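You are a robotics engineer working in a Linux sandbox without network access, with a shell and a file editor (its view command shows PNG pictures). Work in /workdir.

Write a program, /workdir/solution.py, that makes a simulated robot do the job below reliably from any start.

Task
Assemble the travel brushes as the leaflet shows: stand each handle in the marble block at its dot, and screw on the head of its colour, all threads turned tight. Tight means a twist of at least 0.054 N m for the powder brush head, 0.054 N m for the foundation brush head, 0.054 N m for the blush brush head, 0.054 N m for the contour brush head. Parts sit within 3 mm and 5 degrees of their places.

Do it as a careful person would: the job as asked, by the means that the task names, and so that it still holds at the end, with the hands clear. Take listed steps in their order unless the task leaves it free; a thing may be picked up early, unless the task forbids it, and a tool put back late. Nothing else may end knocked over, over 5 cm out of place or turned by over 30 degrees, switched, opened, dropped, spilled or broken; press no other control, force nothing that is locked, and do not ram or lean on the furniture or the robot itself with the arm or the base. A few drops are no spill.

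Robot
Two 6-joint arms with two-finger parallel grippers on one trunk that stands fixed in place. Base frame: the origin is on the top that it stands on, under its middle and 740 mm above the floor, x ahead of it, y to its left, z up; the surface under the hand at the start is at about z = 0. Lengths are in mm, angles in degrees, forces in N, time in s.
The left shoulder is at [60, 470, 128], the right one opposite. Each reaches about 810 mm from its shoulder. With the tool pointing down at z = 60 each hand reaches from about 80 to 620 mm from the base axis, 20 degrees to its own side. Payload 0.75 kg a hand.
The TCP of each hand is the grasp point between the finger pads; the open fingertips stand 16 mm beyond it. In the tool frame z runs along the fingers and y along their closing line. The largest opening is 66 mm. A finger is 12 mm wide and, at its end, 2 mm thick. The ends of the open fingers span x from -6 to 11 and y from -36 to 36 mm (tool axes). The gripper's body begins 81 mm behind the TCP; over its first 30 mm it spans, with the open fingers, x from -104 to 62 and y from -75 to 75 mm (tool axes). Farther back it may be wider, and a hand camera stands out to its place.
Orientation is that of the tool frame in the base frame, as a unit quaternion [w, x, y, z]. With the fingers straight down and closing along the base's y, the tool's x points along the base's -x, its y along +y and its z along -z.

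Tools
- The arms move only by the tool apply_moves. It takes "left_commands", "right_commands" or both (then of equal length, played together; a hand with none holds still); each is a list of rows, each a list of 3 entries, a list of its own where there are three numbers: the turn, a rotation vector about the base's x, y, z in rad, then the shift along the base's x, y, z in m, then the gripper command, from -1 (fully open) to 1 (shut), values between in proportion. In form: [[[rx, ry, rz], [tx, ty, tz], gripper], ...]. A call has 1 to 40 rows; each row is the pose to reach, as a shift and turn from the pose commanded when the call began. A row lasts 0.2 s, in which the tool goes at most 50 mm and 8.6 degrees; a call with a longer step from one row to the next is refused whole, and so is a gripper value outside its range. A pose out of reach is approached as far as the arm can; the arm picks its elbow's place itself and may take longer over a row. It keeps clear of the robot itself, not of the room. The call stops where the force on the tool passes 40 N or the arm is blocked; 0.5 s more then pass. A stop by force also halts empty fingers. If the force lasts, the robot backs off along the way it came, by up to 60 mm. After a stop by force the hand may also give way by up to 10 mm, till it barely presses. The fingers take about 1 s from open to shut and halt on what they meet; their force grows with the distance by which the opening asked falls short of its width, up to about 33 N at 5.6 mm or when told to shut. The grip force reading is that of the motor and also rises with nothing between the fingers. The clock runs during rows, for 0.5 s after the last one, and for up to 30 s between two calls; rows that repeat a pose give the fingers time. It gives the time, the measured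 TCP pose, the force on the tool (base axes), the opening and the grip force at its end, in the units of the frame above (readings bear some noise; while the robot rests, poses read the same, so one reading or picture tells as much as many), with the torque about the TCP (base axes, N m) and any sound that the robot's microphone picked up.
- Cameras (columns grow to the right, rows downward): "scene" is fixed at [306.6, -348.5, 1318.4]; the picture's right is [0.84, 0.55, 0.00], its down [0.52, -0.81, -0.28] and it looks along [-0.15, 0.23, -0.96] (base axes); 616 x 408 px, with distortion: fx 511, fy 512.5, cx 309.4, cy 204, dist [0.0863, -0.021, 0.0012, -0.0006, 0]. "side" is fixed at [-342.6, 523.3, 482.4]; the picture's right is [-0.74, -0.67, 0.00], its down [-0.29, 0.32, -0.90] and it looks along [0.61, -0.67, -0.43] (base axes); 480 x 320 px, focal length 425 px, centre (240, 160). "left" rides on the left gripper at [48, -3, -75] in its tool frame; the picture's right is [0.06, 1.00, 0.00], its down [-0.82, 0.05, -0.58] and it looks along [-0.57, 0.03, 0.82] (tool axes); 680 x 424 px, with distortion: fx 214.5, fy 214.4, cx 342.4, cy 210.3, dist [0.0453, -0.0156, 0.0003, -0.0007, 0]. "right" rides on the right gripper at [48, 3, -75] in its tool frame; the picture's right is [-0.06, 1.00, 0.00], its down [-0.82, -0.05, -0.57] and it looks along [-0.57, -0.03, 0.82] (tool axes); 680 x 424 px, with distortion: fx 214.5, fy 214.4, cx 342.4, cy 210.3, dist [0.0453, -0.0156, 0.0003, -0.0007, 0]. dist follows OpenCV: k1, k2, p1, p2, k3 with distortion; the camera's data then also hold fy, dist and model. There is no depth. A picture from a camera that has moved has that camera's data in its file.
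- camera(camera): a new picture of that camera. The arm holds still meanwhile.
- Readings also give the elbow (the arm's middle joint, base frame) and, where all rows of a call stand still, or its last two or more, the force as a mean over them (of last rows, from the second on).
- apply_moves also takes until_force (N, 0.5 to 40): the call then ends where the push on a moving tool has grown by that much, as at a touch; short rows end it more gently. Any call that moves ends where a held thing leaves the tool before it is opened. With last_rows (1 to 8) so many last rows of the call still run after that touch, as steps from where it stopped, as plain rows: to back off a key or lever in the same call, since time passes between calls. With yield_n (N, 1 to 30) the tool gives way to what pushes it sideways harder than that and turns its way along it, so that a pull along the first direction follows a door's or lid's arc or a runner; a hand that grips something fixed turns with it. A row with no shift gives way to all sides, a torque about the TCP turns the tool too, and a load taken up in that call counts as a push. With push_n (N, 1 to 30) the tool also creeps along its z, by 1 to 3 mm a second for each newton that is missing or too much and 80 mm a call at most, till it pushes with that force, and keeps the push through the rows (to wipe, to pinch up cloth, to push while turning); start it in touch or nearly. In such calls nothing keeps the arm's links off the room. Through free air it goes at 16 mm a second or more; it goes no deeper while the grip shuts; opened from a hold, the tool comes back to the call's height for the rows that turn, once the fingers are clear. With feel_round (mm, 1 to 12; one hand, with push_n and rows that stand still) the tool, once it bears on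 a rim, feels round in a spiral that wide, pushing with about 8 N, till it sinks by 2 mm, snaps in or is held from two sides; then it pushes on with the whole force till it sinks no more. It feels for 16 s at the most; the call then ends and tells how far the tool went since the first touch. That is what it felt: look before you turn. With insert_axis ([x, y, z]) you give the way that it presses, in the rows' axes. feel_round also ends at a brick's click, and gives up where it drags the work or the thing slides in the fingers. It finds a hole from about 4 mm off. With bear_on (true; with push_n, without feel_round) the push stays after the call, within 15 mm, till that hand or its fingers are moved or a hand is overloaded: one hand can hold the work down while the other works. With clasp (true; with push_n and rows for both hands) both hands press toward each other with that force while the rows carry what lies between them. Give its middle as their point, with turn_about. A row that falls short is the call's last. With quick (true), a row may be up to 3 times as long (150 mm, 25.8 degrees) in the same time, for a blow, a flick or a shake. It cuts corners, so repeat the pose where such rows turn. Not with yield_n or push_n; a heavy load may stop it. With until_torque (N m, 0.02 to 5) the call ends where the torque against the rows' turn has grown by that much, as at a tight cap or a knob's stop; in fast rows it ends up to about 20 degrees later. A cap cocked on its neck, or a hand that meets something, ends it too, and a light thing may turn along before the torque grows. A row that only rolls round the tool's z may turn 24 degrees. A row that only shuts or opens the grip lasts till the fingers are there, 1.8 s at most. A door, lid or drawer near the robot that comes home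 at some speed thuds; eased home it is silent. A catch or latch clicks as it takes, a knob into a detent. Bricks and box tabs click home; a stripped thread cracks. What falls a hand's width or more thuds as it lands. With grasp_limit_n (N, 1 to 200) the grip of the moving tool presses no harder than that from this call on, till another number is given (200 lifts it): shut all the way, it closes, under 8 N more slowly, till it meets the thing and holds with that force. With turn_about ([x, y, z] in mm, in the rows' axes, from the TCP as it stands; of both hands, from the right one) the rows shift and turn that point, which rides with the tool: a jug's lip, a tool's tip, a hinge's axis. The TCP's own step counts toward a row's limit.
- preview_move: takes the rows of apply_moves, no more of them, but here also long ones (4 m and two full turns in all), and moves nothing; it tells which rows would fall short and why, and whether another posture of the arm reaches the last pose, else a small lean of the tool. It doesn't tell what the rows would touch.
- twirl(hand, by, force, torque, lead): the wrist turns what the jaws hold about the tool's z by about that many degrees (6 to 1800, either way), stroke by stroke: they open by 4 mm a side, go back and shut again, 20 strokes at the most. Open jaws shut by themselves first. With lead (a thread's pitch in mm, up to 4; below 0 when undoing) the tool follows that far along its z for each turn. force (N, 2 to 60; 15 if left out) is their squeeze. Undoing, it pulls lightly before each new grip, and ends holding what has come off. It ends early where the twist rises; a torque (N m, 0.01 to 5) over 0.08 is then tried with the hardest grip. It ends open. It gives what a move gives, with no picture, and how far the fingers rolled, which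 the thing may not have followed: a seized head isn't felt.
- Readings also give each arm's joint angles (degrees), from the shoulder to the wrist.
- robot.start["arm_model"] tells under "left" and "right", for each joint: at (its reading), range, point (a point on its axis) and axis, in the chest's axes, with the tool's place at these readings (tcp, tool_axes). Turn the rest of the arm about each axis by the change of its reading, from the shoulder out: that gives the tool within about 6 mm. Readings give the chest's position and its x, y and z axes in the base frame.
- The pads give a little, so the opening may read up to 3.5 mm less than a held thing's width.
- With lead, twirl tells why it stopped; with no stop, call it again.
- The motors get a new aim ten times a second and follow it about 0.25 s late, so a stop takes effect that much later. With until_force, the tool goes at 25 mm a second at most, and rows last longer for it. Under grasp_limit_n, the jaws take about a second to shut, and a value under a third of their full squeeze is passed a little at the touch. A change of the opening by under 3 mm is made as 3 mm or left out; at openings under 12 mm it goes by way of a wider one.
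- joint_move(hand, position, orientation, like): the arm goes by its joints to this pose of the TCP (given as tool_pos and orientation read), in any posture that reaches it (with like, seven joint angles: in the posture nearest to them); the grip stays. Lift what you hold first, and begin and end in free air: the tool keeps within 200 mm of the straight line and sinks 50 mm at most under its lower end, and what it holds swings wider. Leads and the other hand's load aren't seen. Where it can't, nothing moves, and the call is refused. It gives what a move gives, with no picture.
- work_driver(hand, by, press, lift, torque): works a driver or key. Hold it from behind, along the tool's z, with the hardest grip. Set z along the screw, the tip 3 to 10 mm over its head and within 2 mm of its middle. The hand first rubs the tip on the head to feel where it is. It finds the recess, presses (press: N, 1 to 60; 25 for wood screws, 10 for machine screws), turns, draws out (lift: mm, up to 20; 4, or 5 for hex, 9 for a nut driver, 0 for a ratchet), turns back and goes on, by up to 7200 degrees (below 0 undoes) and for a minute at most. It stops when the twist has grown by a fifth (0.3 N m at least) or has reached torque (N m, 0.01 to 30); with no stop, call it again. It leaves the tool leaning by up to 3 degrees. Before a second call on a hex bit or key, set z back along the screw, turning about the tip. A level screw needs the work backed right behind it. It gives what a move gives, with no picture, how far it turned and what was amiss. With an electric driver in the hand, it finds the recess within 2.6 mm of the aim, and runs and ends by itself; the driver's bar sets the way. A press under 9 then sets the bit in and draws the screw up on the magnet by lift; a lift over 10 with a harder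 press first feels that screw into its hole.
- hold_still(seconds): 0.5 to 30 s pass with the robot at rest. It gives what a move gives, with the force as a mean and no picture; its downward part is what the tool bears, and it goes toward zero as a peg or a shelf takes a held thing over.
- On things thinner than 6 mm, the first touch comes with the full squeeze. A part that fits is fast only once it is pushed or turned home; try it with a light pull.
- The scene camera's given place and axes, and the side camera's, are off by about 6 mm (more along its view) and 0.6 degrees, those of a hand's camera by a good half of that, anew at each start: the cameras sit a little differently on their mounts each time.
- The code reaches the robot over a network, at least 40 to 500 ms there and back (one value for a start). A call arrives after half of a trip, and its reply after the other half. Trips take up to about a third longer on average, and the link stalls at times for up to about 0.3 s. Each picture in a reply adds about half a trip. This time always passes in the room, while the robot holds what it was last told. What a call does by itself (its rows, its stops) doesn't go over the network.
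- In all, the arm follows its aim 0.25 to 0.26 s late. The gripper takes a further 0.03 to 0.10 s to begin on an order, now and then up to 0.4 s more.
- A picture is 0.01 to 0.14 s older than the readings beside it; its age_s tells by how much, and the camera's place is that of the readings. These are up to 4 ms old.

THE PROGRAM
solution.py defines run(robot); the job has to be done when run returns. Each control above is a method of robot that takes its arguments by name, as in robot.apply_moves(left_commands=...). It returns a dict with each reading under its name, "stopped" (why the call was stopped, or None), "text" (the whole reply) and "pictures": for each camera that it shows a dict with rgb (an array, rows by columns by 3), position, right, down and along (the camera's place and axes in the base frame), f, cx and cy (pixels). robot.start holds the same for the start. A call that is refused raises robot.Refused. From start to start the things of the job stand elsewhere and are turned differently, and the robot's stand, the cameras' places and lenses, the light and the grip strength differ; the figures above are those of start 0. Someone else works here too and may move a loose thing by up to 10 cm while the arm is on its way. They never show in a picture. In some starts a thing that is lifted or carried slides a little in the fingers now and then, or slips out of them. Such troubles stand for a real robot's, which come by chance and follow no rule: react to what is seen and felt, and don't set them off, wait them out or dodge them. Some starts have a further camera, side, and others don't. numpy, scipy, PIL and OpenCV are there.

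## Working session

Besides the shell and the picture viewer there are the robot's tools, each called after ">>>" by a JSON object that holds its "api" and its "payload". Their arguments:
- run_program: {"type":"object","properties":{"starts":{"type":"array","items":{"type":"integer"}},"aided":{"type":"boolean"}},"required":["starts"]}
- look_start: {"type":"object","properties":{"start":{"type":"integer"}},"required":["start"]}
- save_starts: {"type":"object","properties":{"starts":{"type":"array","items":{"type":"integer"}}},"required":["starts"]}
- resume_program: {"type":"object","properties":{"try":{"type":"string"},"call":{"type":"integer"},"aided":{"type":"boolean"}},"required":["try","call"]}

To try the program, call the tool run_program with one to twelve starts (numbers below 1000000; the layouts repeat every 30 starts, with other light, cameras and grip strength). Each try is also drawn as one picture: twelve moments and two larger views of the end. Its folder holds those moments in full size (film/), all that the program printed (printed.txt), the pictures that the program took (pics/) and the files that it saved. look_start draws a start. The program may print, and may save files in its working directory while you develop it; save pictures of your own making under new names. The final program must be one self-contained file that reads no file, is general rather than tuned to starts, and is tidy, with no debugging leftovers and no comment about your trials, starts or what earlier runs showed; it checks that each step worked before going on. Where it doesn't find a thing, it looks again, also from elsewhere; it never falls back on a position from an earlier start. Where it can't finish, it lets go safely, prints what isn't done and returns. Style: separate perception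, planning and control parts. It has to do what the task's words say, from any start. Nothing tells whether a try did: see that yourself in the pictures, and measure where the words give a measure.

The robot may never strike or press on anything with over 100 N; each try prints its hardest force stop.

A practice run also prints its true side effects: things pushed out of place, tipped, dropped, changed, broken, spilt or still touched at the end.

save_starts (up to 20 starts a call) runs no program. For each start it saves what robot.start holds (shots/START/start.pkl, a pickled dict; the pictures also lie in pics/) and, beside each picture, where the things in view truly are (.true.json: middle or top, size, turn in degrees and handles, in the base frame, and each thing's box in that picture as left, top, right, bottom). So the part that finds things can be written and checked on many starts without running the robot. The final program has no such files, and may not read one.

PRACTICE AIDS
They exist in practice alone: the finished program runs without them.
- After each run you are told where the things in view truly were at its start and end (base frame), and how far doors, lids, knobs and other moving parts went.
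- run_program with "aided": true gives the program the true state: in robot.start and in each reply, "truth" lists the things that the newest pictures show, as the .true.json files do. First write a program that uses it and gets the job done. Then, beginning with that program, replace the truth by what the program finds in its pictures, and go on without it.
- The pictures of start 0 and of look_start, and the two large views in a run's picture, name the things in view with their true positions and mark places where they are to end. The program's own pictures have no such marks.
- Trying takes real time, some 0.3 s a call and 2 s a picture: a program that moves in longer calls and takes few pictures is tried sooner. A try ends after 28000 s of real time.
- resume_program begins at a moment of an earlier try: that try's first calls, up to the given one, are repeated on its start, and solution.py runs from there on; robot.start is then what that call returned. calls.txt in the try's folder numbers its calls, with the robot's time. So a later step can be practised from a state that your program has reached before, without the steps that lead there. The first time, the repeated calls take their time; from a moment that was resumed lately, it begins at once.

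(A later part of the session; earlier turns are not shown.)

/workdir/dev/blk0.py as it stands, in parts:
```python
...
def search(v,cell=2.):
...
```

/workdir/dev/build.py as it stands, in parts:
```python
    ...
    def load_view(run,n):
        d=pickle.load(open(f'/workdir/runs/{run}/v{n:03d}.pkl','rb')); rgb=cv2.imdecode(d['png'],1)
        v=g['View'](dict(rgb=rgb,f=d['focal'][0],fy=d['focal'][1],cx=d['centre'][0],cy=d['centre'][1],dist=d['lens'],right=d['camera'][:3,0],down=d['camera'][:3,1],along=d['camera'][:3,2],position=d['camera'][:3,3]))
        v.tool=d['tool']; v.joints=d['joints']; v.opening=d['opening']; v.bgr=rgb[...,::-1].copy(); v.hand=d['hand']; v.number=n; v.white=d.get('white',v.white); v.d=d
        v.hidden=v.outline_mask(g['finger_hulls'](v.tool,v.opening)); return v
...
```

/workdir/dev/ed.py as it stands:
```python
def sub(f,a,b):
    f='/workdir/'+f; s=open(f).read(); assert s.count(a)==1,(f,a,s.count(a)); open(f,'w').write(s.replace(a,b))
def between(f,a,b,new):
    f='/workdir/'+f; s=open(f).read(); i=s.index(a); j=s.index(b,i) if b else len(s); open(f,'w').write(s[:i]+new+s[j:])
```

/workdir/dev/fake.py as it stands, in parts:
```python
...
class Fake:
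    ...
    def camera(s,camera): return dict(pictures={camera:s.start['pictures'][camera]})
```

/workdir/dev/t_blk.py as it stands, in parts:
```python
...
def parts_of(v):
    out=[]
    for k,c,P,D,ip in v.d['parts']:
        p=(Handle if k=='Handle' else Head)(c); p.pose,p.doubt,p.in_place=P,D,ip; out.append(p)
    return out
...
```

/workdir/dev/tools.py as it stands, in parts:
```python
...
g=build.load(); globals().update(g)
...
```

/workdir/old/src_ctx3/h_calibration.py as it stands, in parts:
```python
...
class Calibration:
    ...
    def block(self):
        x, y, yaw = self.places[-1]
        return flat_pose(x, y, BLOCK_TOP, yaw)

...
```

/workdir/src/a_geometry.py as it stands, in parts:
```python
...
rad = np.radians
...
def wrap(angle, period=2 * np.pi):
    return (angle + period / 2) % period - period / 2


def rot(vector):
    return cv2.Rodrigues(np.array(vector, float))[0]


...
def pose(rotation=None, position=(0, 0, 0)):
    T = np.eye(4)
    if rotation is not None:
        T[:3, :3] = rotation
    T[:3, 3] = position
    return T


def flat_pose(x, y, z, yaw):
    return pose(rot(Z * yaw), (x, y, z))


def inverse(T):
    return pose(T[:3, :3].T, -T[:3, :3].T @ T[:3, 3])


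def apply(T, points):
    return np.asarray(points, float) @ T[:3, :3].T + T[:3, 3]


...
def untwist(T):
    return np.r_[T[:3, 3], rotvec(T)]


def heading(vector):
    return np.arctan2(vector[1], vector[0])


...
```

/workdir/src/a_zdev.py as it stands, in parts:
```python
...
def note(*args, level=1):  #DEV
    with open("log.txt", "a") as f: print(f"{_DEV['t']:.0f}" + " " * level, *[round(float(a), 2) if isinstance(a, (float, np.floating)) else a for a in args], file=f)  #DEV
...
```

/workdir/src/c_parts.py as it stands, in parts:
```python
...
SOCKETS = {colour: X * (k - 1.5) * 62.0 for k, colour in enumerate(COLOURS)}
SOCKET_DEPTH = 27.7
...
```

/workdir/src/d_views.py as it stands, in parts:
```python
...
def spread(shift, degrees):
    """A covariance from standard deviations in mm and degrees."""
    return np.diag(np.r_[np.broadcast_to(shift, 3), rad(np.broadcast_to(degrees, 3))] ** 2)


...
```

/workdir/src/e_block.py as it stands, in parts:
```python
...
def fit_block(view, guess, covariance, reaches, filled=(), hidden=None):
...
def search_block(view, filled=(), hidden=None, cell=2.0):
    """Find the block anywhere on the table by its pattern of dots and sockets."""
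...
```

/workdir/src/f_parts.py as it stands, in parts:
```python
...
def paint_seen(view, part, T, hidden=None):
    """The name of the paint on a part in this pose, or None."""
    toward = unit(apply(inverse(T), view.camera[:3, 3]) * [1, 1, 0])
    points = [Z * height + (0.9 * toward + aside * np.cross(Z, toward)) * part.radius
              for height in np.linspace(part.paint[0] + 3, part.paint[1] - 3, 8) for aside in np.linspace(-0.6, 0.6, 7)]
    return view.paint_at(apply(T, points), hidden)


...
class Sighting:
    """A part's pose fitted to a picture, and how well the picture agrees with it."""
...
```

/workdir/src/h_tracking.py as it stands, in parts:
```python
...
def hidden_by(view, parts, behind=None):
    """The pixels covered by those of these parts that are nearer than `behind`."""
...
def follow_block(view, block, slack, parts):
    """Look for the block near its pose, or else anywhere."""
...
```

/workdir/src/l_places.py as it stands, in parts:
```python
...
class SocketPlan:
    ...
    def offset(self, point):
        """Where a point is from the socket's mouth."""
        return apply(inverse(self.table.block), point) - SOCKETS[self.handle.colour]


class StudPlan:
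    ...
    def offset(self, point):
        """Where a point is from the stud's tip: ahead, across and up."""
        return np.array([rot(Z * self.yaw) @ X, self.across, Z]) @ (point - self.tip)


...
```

```bash
cd /workdir && for s in 3 20 7 28; do echo "== $s"; grep "TRIAL\|SLID\|SWUNG\|Trouble\|Error" runs/024_start$s/log.txt | sed 's/TRIAL//; s/  */ /g; s/\[ /[/g' | cut -c1-120; done; grep -h " lift" runs/024_start*/log.txt | awk '{gsub(/[][]/," "); print $5}' | sort -n | tr '\n' ' '
```

```text
== 3
89 hold SLID [-22.23 0.02 18.35] [55.61 -0.22 -13.83] 0.86
174 A 9 teal 117 [-1.9 -1.9 1.3 6.3] [-0.3 -0.8 -1.9 -0.4] [-0.7 -0.3 -5.6 1.6] OK
187 B 14 teal 116 [-1.4 -1.5 0.7 6.6] [-0.1 -0.5 0.5 -1.3] [-0.8 0.8 -4.1 3.3] OK
190 hold SLID [24.09 -0.25 56.31] [-21.72 0.3 -53.02] 0.84
199 C 14 teal 117 [-2.2 0.2 3.7 10.3] [0.1 0.3 1.9 5.9] [-0.6 1. -3.5 1.2] OK
202 hold SLID [26.87 -0.11 54.71] [-24.76 0.16 -51.67] 0.82
209 B 9 teal 121 [-2.6 -1.1 2.2 8.7] [-0.1 -1.3 1.2 -1.7] [-1.2 0.9 -5.1 2.4] OK
212 hold SLID [29.34 -0.02 53.53] [-27.52 0.06 -50.26] 0.78
220 A 14 teal 122 [-3.3 -0.3 3.4 12.6] [-2.4 1.7 3. 5.9] [-2.9 3.8 1.3 9.3] FAIL
224 hold SLID [33.79 0.07 50.09] [-32.6 0.01 -47.13] 0.75
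231 C 14 teal 126 [-2.1 -2. 1.5 4.4] [-1.7 -1.2 0.8 7.8] [-1.7 1. -3.3 2.6] OK
245 B 14 teal 127 [-2.6 -1.3 1.3 9.2] [0. -0.2 1. -2.2] [-1.2 1.4 -3.3 -3.6] OK
261 A 9 pink 121 [-3.3 -0.7 1.7 8.9] [-2.6 1.2 1.5 7.3] [-0.7 2.2 -4.4 2.8] OK
275 B 14 pink 121 [-2.2 -1.4 1.4 7.6] [-0.2 -0.1 0.5 -1. ] [-1.4 1.1 -3.7 3.9] OK
287 C 14 pink 121 [-2.3 -2.6 2. 7.1] [-0. 0.8 1.7 4.6] [-1.2 0.9 -3.6 3.7] OK
298 B 9 pink 122 [-2.5 -2.1 1.5 8.5] [0.1 0.2 1.7 2.1] [-0.7 0. -5.3 4.1] OK
310 A 14 pink 122 [-1.6 -1.2 2. 6.8] [-0.7 -0.8 0.1 5.5] [-1.5 0.7 -4.3 3.9] OK
322 C 14 pink 123 [-1.8 -1.7 1.2 5.3] [0. 0.4 0.9 7. ] [-1.3 1. -3.7 5.8] OK
332 B 14 pink 123 [-2.6 -0.8 1.3 8.6] [0.1 -0.4 1.2 -2.2] [-1.5 1.3 -2.9 1.3] FAIL
339 hold SLID [37.87 0.18 47.19] [-37.22 -0.2 -43.57] 0.89
352 A 9 black 138 [-1.7 0. 1.9 11.1] [-1.6 3.1 1.5 6.7] [-1.4 4.2 0.3 6.6] FAIL
354 hold SLID [41.09 0.23 43.25] [-40.62 -0.24 -40.41] 0.86
362 B 14 black 140 [-2.1 -1.4 0.9 7.6] [-0.8 -1.4 -0.4 -0.4] [-2.1 2.2 -3.8 2.7] OK
374 C 14 black 140 [-1.3 -0.6 1.9 7.8] [-0. 0.5 0.1 6.9] [-1.6 2.5 -3.8 1.1] OK
377 hold SLID [43.13 0.22 41.33] [-42.96 -0.25 -37.92] 0.88
386 B 9 black 144 [-2.9 -1. 0.8 7.5] [-0.3 0.3 -0.2 -1. ] [-2.3 2.8 -3.5 1.7] OK
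389 hold SLID [45.99 0.4 36.95] [-46.26 -0.41 -33.81] 0.85
398 A 14 black 146 [-3.1 0.4 3.4 11. ] [-2. 2.9 2.8 5.9] [-3. 3.5 -0.5 2.4] FAIL
400 hold SLID [49.14 0.5 30.98] [-50.09 -0.47 -27.83] 0.89
 raise Trouble("the block is not where it was")
<run_path>.Trouble: the block is not where it was
== 20
107 hold SLID [17.17 0.02 56.74] [-17.46 0.01 -54.58] 0.68
125 A 9 teal 100 [-2.8 -0.4 2.5 7.3] [-1. 0.9 2.2 3. ] [-1.5 2.1 1. 7.4] FAIL
127 hold SLID [21.29 0.23 55.05] [-21.23 -0.13 -53.22] 0.79
137 B 14 teal 101 [-2.7 -0.8 3.2 6.3] [0.3 -0.5 3.1 -0.5] [-0.7 2.4 1.3 7.7] FAIL
147 C 14 teal 102 [-2.9 -2.7 2.4 7.6] [0.1 -0.3 0.4 4.1] [-1. 0.7 -3.4 3.1] OK
158 B 9 teal 103 [-2.5 -0.3 2.2 6.9] [0.9 1.4 2.3 -0.1] [-1.1 2.2 -1. 2.8] FAIL
160 hold SLID [22.54 0.34 52.16] [-22.38 -0.28 -52.75] 0.72
171 A 14 teal 102 [-3.2 -0.5 2.6 11.9] [0.2 1.6 0.6 2.1] [-0.7 1.9 -2.2 5.4] FAIL
183 C 14 teal 103 [-3.3 -1.2 3.1 8. ] [-0.2 -0.1 1.3 6.2] [-0.6 2.3 -3.2 2.4] OK
194 B 14 teal 103 [-1.6 -1.3 2.4 7. ] [0.7 1.1 2.6 0.2] [-0.6 1.8 -2.7 3.8] FAIL
199 hold SLID [25.64 0.42 52.51] [-25.93 -0.38 -51.09] 0.9
210 A 9 pink 114 [-2. -0.9 1.6 7.7] [-0.5 -0.9 -0.9 5.7] [-0.9 0.2 -5.1 2.2] OK
212 hold SLID [27.39 0.44 51.47] [-28.05 -0.42 -49.96] 0.84
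219 B 14 pink 113 [-2.1 -1.2 1.8 6.8] [-0.5 -1.3 1.1 0.4] [-1.2 2.3 -3.9 2.4] OK
222 hold SLID [30.9 0.46 49.06] [-32.15 -0.46 -47.43] 0.81
229 C 14 pink 117 [-3.9 -1.9 2.9 6.5] [-0.4 -0.6 1.3 5.7] [-1.4 0.5 -4. -0.4] OK
241 B 9 pink 119 [-2.7 -1.9 1.7 6.7] [0.5 0. 2.5 2.6] [-0.4 3.2 0.9 6.3] FAIL
244 hold SLID [34.4 0.59 46.01] [-36.71 -0.62 -43.99] 0.81
252 A 14 pink 122 [-1.9 -1.7 2.3 7.1] [-0.8 -0.3 0. 3.3] [-1.5 0.5 -4.5 0.7] OK
262 C 14 pink 122 [-2.1 -0.8 2.6 7.7] [0.1 0.6 1.6 4.5] [-1.7 1.2 -4.5 2.3] OK
265 hold SLID [36.43 0.39 44.04] [-39.05 -0.45 -41.93] 0.86
273 B 14 pink 124 [-3.5 -1.3 2.6 6.6] [0.1 0. 3.1 0.1] [-1.6 0.8 -4.4 -0.4] OK
289 A 9 black 110 [-3. -2.9 2. 7.2] [-0. -0.7 1.3 3.1] [-0.9 2. -3.7 5. ] OK
300 B 14 black 109 [-2.8 -2.5 1.6 5.8] [0.4 -1. 1.5 0.2] [-1. 0.4 -3.8 5.3] OK
302 hold SLID [34.09 0.01 46.61] [-36.76 -0.05 -43.96] 0.84
310 C 14 black 107 [-1.7 -1.4 3.1 7.3] [-0.4 0. 2.2 3.7] [-0.8 1. -2.8 5.1] FAIL
322 B 9 black 108 [-1.9 -1.5 1.5 7.5] [0.3 -0.4 1. 1.2] [-0.9 1.3 -4.4 5.2] OK
335 A 14 black 107 [-4.3 -0.4 2.9 5. ] [-2.4 -0.1 1.7 1.6] [-1. 1. -3.4 6. ] OK
345 C 14 black 107 [-3. -0.2 3.5 7.4] [-1.5 -0.5 2.6 -0.1] [-1. 0.8 -2.6 6.6] FAIL
358 B 14 black 107 [-2.9 -1.6 2.7 6.4] [-0.1 -1.4 2.4 -0.5] [-0.8 0.7 -3.1 6.7] OK
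375 A 9 purple 96 [-2.5 -1.6 3.6 6.1] [-0.6 0.6 2.7 3.5] [-1.4 1.8 1.2 7.8] FAIL
385 B 14 purple 96 [-3.1 -0.8 1.6 6.8] [-0.3 -0.3 0.9 1.2] [-1.1 -0. -3.2 5. ] OK
397 C 14 purple 96 [-3.5 -1.7 2.8 6.2] [-0.2 -0.9 1.2 3.7] [-1.1 0.9 -3.6 3.8] OK
408 B 9 purple 96 [-2.7 -1. 2.6 6.5] [0. 1.7 2. -0.3] [-1.2 0.8 -3.5 3.7] OK
419 A 14 purple 96 [-2.4 -2.5 2.9 6.8] [-0.3 0.7 2.2 6.8] [-1.5 0.6 -3.6 6.4] OK
429 C 14 purple 96 [-3.6 -1.4 4. 6.5] [-0.8 -0.2 1.8 5. ] [-1.6 1.6 -0.7 6.8] FAIL
441 B 14 purple 96 [-2.5 -0.8 2.3 6.4] [-0.4 0. 1.6 -0.7] [-1. 0.7 -3. 2.7] FAIL
== 7
108 hold SLID [20.05 -0.16 56.83] [-19.55 0.23 -53.86] 0.72
120 hold SLID [19.45 -0.07 58.39] [-18.69 0.1 -54.17] 0.84
130 A 9 teal 70 [-2.2 -2.8 1.6 9.5] [0.5 -0. -0.9 0. ] [0.4 -0.3 -5.4 -0.1] OK
141 B 14 teal 77 [-1.8 -2.3 1.8 5.4] [1. -0.4 1.7 1. ] [0.2 -1. -4. 0.2] OK
151 C 14 teal 78 [-1.9 -3. 3.1 4.8] [0.9 0.4 1.1 2.4] [-0.1 0.3 -3.8 0.2] OK
154 hold SLID [20.61 -0.09 58.12] [-19.54 0.06 -53.87] 0.84
162 B 9 teal 71 [-1.8 -3.4 1.4 6.8] [0.6 0.3 0.4 -0.7] [0.5 -0.2 -4.7 0.1] OK
174 A 14 teal 78 [-1.2 -3. 1.1 4.2] [0.3 -0.8 -0.5 0.7] [0.2 -0.4 -3.7 -0.3] OK
184 C 14 teal 78 [-1.6 -2.8 2. 5.5] [0.9 0.1 0.6 2.9] [0.2 -0.2 -3.4 0.7] OK
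195 B 14 teal 78 [-2. -2.6 1.6 7.6] [0.3 -0.1 0.6 -0.2] [0.3 -0.1 -3.5 -0.2] OK
206 hold SLID [21.5 0.04 60.52] [-19.97 -0.07 -53.71] 0.79
216 A 9 pink 87 [-2.7 -1.2 1.9 7.5] [-2.3 -0.5 1.9 -0.3] [0.2 1.5 -4.8 2. ] OK
219 hold SLID [24.79 -0.06 59.19] [-23.53 0.02 -52.25] 0.76
227 B 14 pink 89 [-1.9 -0.5 1.2 5.4] [-0.4 0.1 1.3 -0.4] [-0.7 0.8 -3.6 2.6] OK
237 C 14 pink 89 [-2.2 -0.8 2.6 3.8] [-0.3 0.6 -0.3 5. ] [-0.7 0.9 -3.9 1.2] OK
247 B 9 pink 91 [-1.4 -1.4 1.4 5. ] [0.4 0.6 1.6 0.4] [-0.3 1. -5.1 -0.1] OK
259 A 14 pink 90 [-2.7 -1.5 1.9 5.6] [-0.3 -0.3 -0. 2.1] [-0.8 1.5 -3.3 1.9] OK
271 C 14 pink 90 [-1.4 -2.5 0.8 -0.5] [-0.2 1.3 0.1 5. ] [-0.5 0.9 -3.7 1.2] OK
282 B 14 pink 90 [-1.2 -1.4 1.1 5.2] [0.3 0.3 1.8 -0.5] [-0.5 0.8 -3.5 0.8] OK
298 A 9 black 105 [-1.7 -1.4 1. 7.9] [0. 0.9 -1.1 -0.1] [0. 1.4 -5.2 0.8] OK
308 B 14 black 103 [-1.4 -0.6 0.3 7. ] [-0. 0.7 0.6 -0.2] [-0.2 2.3 -3.5 0.7] OK
319 C 14 black 103 [-1.5 -1.7 1.7 5. ] [0.1 1.6 0.2 5.3] [-0.3 2.3 -4. 1.8] OK
330 B 9 black 106 [-0.9 -1.2 0.8 6.8] [0.4 0.6 1.1 -0.6] [-0.2 1.8 -5.2 1.2] OK
341 A 14 black 103 [-1.9 -1.5 1.1 6.2] [-0.5 0.8 -0.8 -0.2] [-0.3 1.3 -3.7 -0.2] OK
352 C 14 black 103 [-2.3 -1. 1.8 4.7] [0.2 1.5 0.2 5.5] [-0.2 1.5 -3.8 1.5] OK
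365 B 14 black 103 [-2.1 -1.7 1.4 8.1] [0.4 1.1 2. -0.5] [-0.2 1.6 -3.5 2.2] OK
381 A 9 purple 109 [-1.5 -1.2 1.3 7.4] [0.2 0.9 -0.7 0.9] [0.2 2.2 -4.3 1.2] OK
392 B 14 purple 107 [-1.2 -1.5 1.4 6.3] [0.3 1.4 1.8 0. ] [0.4 2.7 -3.3 1.8] OK
395 hold SLID [27.69 -0.2 57.61] [-26.91 0.16 -50.59] 0.74
404 C 14 purple 110 [-1.3 -0.8 3.1 5. ] [0.8 0.2 1.9 7.3] [1.2 3.8 -2.2 -0.1] FAIL
407 hold SLID [30.92 -0.1 56.08] [-30.21 0.06 -48.69] 0.83
415 B 9 purple 115 [-1.8 -0.5 1. 7.5] [-0.1 0.1 0.7 0.2] [-0. 1.9 -5.7 -0.7] OK
427 A 14 purple 112 [-2.2 -1. 0.8 8.9] [-0.1 0.9 -1.5 0. ] [0.1 2.7 -3.8 0.5] OK
437 C 14 purple 113 [-1. -0.6 1.4 5.9] [0.2 0. 0.4 5.3] [-0.1 2.5 -3.4 0. ] OK
440 hold SLID [34.47 -0.27 53.71] [-33.57 0.2 -46.44] 0.72
448 B 14 purple 116 [-1.4 -1.3 1.2 7.4] [-0.7 -0.6 0.5 -0.3] [0.2 2.6 -4.1 -0.1] OK
== 28
116 hold SLID [17.31 -0.01 60.57] [-17.46 -0.22 -54.58] 0.73
166 A 9 teal 116 [-2.8 -1.5 1. 6.9] [-0.6 -0.4 -0.4 0. ] [-0.5 0.5 -6.3 -0.2] OK
169 hold SLID [22.18 0.11 58.2 ] [-20.92 0.05 -53.34] 0.89
176 B 14 teal 115 [-1.8 -1.1 1.1 6.4] [-0.9 -0.5 1.1 -0.5] [-0.6 1.8 -4. 2.1] OK
178 hold SLID [25.16 -0.02 56.92] [-24.16 0.18 -51.96] 0.85
186 C 14 teal 118 [-2.2 -0.5 3.4 12.1] [-0.1 -0. 1.3 6.7] [-0.7 1.1 -4.1 3.2] OK
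189 hold SLID [27.56 -0.07 55.84] [-26.81 0.24 -50.64] 0.84
196 B 9 teal 123 [-2.5 -1.8 1.4 8.2] [-1. -0.1 1.4 -0.8] [-0.3 1.5 -5.6 0.3] OK
207 A 14 teal 120 [-1.4 -1.2 1.1 6.9] [-0.8 -0. -0.5 -0.4] [-0.4 1.7 -4. 2.4] OK
216 C 14 teal 120 [-2.4 -1.5 1.3 6.4] [-0.3 -0.7 0.5 4.4] [-0.5 2.3 -3.8 2.3] OK
219 hold SLID [30.74 0.12 54.07] [-30.1 0.11 -48.76] 0.84
227 B 14 teal 123 [-1.8 -1.4 0.3 6. ] [-0.6 -0.6 0.3 0.6] [-0.7 1.5 -4.5 2.2] OK
243 A 9 pink 127 [-1.9 -1.1 1.5 7.3] [-0.3 1.1 -1.4 0.1] [-0.2 2.4 -4.8 2.1] OK
245 hold SLID [33.57 0.09 52. ] [-33.12 0.11 -46.76] 0.86
252 B 14 pink 127 [-1.1 -1. 1.2 6.8] [-0.2 0.8 0.1 -0.4] [-0.2 2.7 -3.9 2.6] OK
255 hold SLID [36.15 0.12 50.17] [-35.94 0.07 -44.62] 0.85
262 C 14 pink 130 [-1.7 -1.9 2.7 7.3] [-0. 0.3 1. 9.2] [-0.3 2.8 -3.9 2. ] OK
265 hold SLID [38.82 0.19 47.72] [-38.89 0.01 -42.08] 0.78
272 B 9 pink 136 [-1. -1.5 0.6 7.1] [-0.3 0.7 0.7 4.5] [-0.3 1.4 -5.9 -1.5] OK
282 A 14 pink 134 [-2.7 -1.4 1.1 8.1] [-0.8 1.5 -1.4 1.3] [-0.3 2.6 -4.2 -1.7] OK
292 C 14 pink 134 [-2.5 -2.3 1.9 6.7] [0.2 1.4 1.7 6.7] [-0.4 2.4 -4.2 0.5] OK
302 B 14 pink 134 [-1.6 -1.3 1.8 6.9] [0.1 1.1 1.1 -0.2] [-0.1 2.9 -4.1 0.5] OK
 raise Trouble("the block is not where it was")
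<run_path>.Trouble: the block is not where it was
-3.5 -3.1 9.7 9.9 10.2 10.2 10.2 10.3 10.4 10.7 10.8 10.8 10.8 10.9 11. 11. 11.1 11.2 11.2 11.3 11.3 11.3 11.3 11.4 11.4 11.5 11.5 11.5 11.6 11.6 11.6 11.6 11.7 11.7 11.8 11.8 11.9 11.9 11.9 11.9 11.9 12.1 12.2 12.2 12.2 12.3 12.3 12.4 12.4 12.5 12.6 12.7 12.7 12.8 12.8 12.8 12.9 13. 13. 13.4 13.5 13.5 13.8 13.9 14. 14. 14. 14.1 14.2 14.3 14.4 14.4 14.4 14.5 14.5 14.6 14.7 14.9 15. 15. 15.3 15.3 15.4 15.4 15.5 15.6 16.1 16.7 17.1 17.3 
```

```bash
cd /workdir
python3 - <<'E'
import sys; sys.path.insert(0,'dev')
from ed import *
between('src/l_places.py','    TILT = rad(9)','    def offset(self, point):\n        """Where a point is from the socket','''    TILT = rad(12)
    EXTREMES = ((35, -2, TILT), (0, 2, TILT), (-SOCKET_DEPTH, 0, 0))
    TURNS = ((90, 0), (-90, 5), (0, 10), (180, 10))

    def __init__(self, table, handle, yaw, way):
        self.table, self.handle, self.yaw, self.way = table, handle, yaw, way

    def tool(self, hold, height, aside=0.0, tilt=0.0):
        """The tool's pose that has the butt this high over the block's top.

        With a tilt, one corner of the butt is lowest. `aside` shifts the butt toward that corner, and most
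        along the pads, where its place is least sure.
        """
        mouth = self.table.block @ pose(None, SOCKETS[self.handle.colour])
        ahead = np.round(mouth[:3, :3].T @ rot(Z * self.yaw) @ X)
        across = self.way * np.cross(Z, ahead)
        place = mouth @ pose(rot(np.cross(Z, ahead + across) * tilt), (1.6 * ahead + across) * aside + Z * height)
        tools = [place @ pose(rot(Z * k * np.pi / 2)) @ inverse(hold) for k in range(4)]
        return min(tools, key=lambda tool: abs(wrap(heading(-tool[:3, 0]) - self.yaw)))

''')
between('src/h_tracking.py','def follow_block','def search_held','''def follow_block(view, block, slack, parts):
    """Look for the block near its pose, or else anywhere."""
    filled = [part.colour for part in parts if part.in_place]
    hidden = hidden_by(view, parts)
    level = flat_pose(*block[:3, 3], heading(block[:3, 0]))
    reach = view.focal[0] * slack / np.linalg.norm(block[:3, 3] - view.camera[:3, 3])
    wide, narrow = [r for r in (24, 16, 10, 6) if r < 2.5 * reach] + [4, 3, 2, 2], [5, 3, 2, 2]
    starts = [(level, wide)] + [(level @ pose(None, Y * slack * share), narrow) for share in (0, 0.5, -0.5)]
    fits = [fit_block(view, start, spread(slack, [1.0, 1.0, 2.0]), reaches, filled, hidden) for start, reaches in starts]
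    fit = max(filter(None, fits), key=lambda fit: fit.matched, default=None)
    note("block", fit and (fit.matched, round(fit.share, 2), untwist(inverse(block) @ fit.pose) * [1, 1, 1, 57.3, 57.3, 57.3], fit.pose[:3, 3]), [f and f.matched for f in fits])  #DEV
    return fit or search_block(view, filled, hidden)


''')
between('src/h_tracking.py','def shows_in_place',None,'''def sight_in_place(view, part, parts, rises=(0.0,)):
    """A part that is at its place, or about one of these heights above it; or None."""
    hidden, doubt = hidden_by(view, parts, part), spread([0.6, 0.6, 2.5], [1.2, 1.2, 3.0 if part.square else 0.01])
    sightings = [Sighting(view, part, part.pose @ pose(None, Z * rise), doubt, reaches, hidden)
                 for rise in rises for reaches in ((5, 3, 2, 2), (2, 2))]
    best = max(sightings, key=lambda sighting: sighting.edges)
    note("in place?", part, [(round(apply(inverse(part.pose), s.pose[:3, 3])[2], 1), round(s.edges, 2)) for s in sightings], paint_seen(view, part, best.pose, hidden))  #DEV
    return best if best.edges > 0.5 and paint_seen(view, part, best.pose, hidden) in (part.colour, None) else None


def rise_of(sighting, part):
    return apply(inverse(part.pose), sighting.pose[:3, 3])[2]
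''')
E
cat > dev/t_blk2.py <<'E'
from t_blk import *
import re
g['note']=lambda *a,**k:None
for run in sys.argv[1:]:
    n=None;cnt=0;bad=[];ch=[]
    for l in open(f'/workdir/runs/{run}/log.txt'):
        m=re.search(r'view (\d+)',l); n=int(m[1]) if m else n
        if re.match(r'\d+  block ',l):
            v=load_view(run,n); parts=parts_of(v)
            for p in parts:
                if str(p)==v.d['held']: p.pose=p.pose
            f=follow_block(v,v.d['block'],7.0,parts); cnt+=1
            if f is None: bad.append(n)
            elif 'None' in l: print(run,n,'now',f.matched,round(f.share,2),untwist(inverse(v.d['block'])@f.pose)*[1,1,1,57,57,57])
            else: ch.append((n,f.matched-int(re.search(r'block \((\d+)',l)[1]),f.matched,round(f.share,2)))
    print(run,cnt,'bad',bad,'low',[c for c in ch if c[2]<60 or c[3]<.7 or c[1]>15])
E
cd dev; python3 t_blk2.py 023_start20 023_start21 023_start3
```

```text
023_start20 67 now 86 0.9 [ 0.4   0.44 -0.88  0.21 -0.15 -0.34]
023_start20 98 now 78 0.83 [-0.39  1.27  1.66 -0.6  -0.    0.15]
023_start20 116 now 86 0.88 [ 0.74 -0.19 -0.73  0.7  -0.24 -0.41]
023_start20 45 bad [] low [(61, 10, 79, 0.69), (63, 11, 69, 0.66), (73, 16, 80, 0.79), (103, 9, 68, 0.69), (104, 8, 73, 0.69), (105, 7, 65, 0.68), (106, 10, 67, 0.69), (114, 16, 68, 0.72), (115, 11, 65, 0.69)]
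023_start21 54 now 94 0.99 [-1.87 -0.39  0.34  0.57  0.16 -0.06]
023_start21 71 now 81 0.84 [ 0.51  0.56 -0.54 -0.1  -0.07 -0.09]
023_start21 98 now 93 0.97 [-1.39 -0.67  0.52  0.07 -0.01 -0.07]
023_start21 33 bad [] low [(60, 20, 87, 0.88), (62, 16, 78, 0.83), (63, 18, 76, 0.82), (65, 17, 75, 0.81), (66, 20, 77, 0.84), (96, 19, 75, 0.83), (97, 18, 69, 0.78)]
023_start3 46 now 70 0.8 [ 3.23  1.03 10.3  -1.67  4.51  0.23]
023_start3 98 now 104 0.67 [-0.09 -0.05  0.67  0.41 -0.1  -0.05]
023_start3 266 now 130 0.74 [ 0.88 -0.51  1.04  0.15 -0.42 -0.19]
023_start3 267 now 98 0.59 [-0.68 -0.21 -1.4  -2.68  0.58 -0.02]
023_start3 268 now 95 0.57 [-0.39  0.27 -1.01 -2.28  0.45  0.07]
023_start3 38 bad [51, 107, 112, 120, 125, 133] low [(136, 8, 89, 0.65), (138, 4, 75, 0.59), (265, 7, 113, 0.65)]
```

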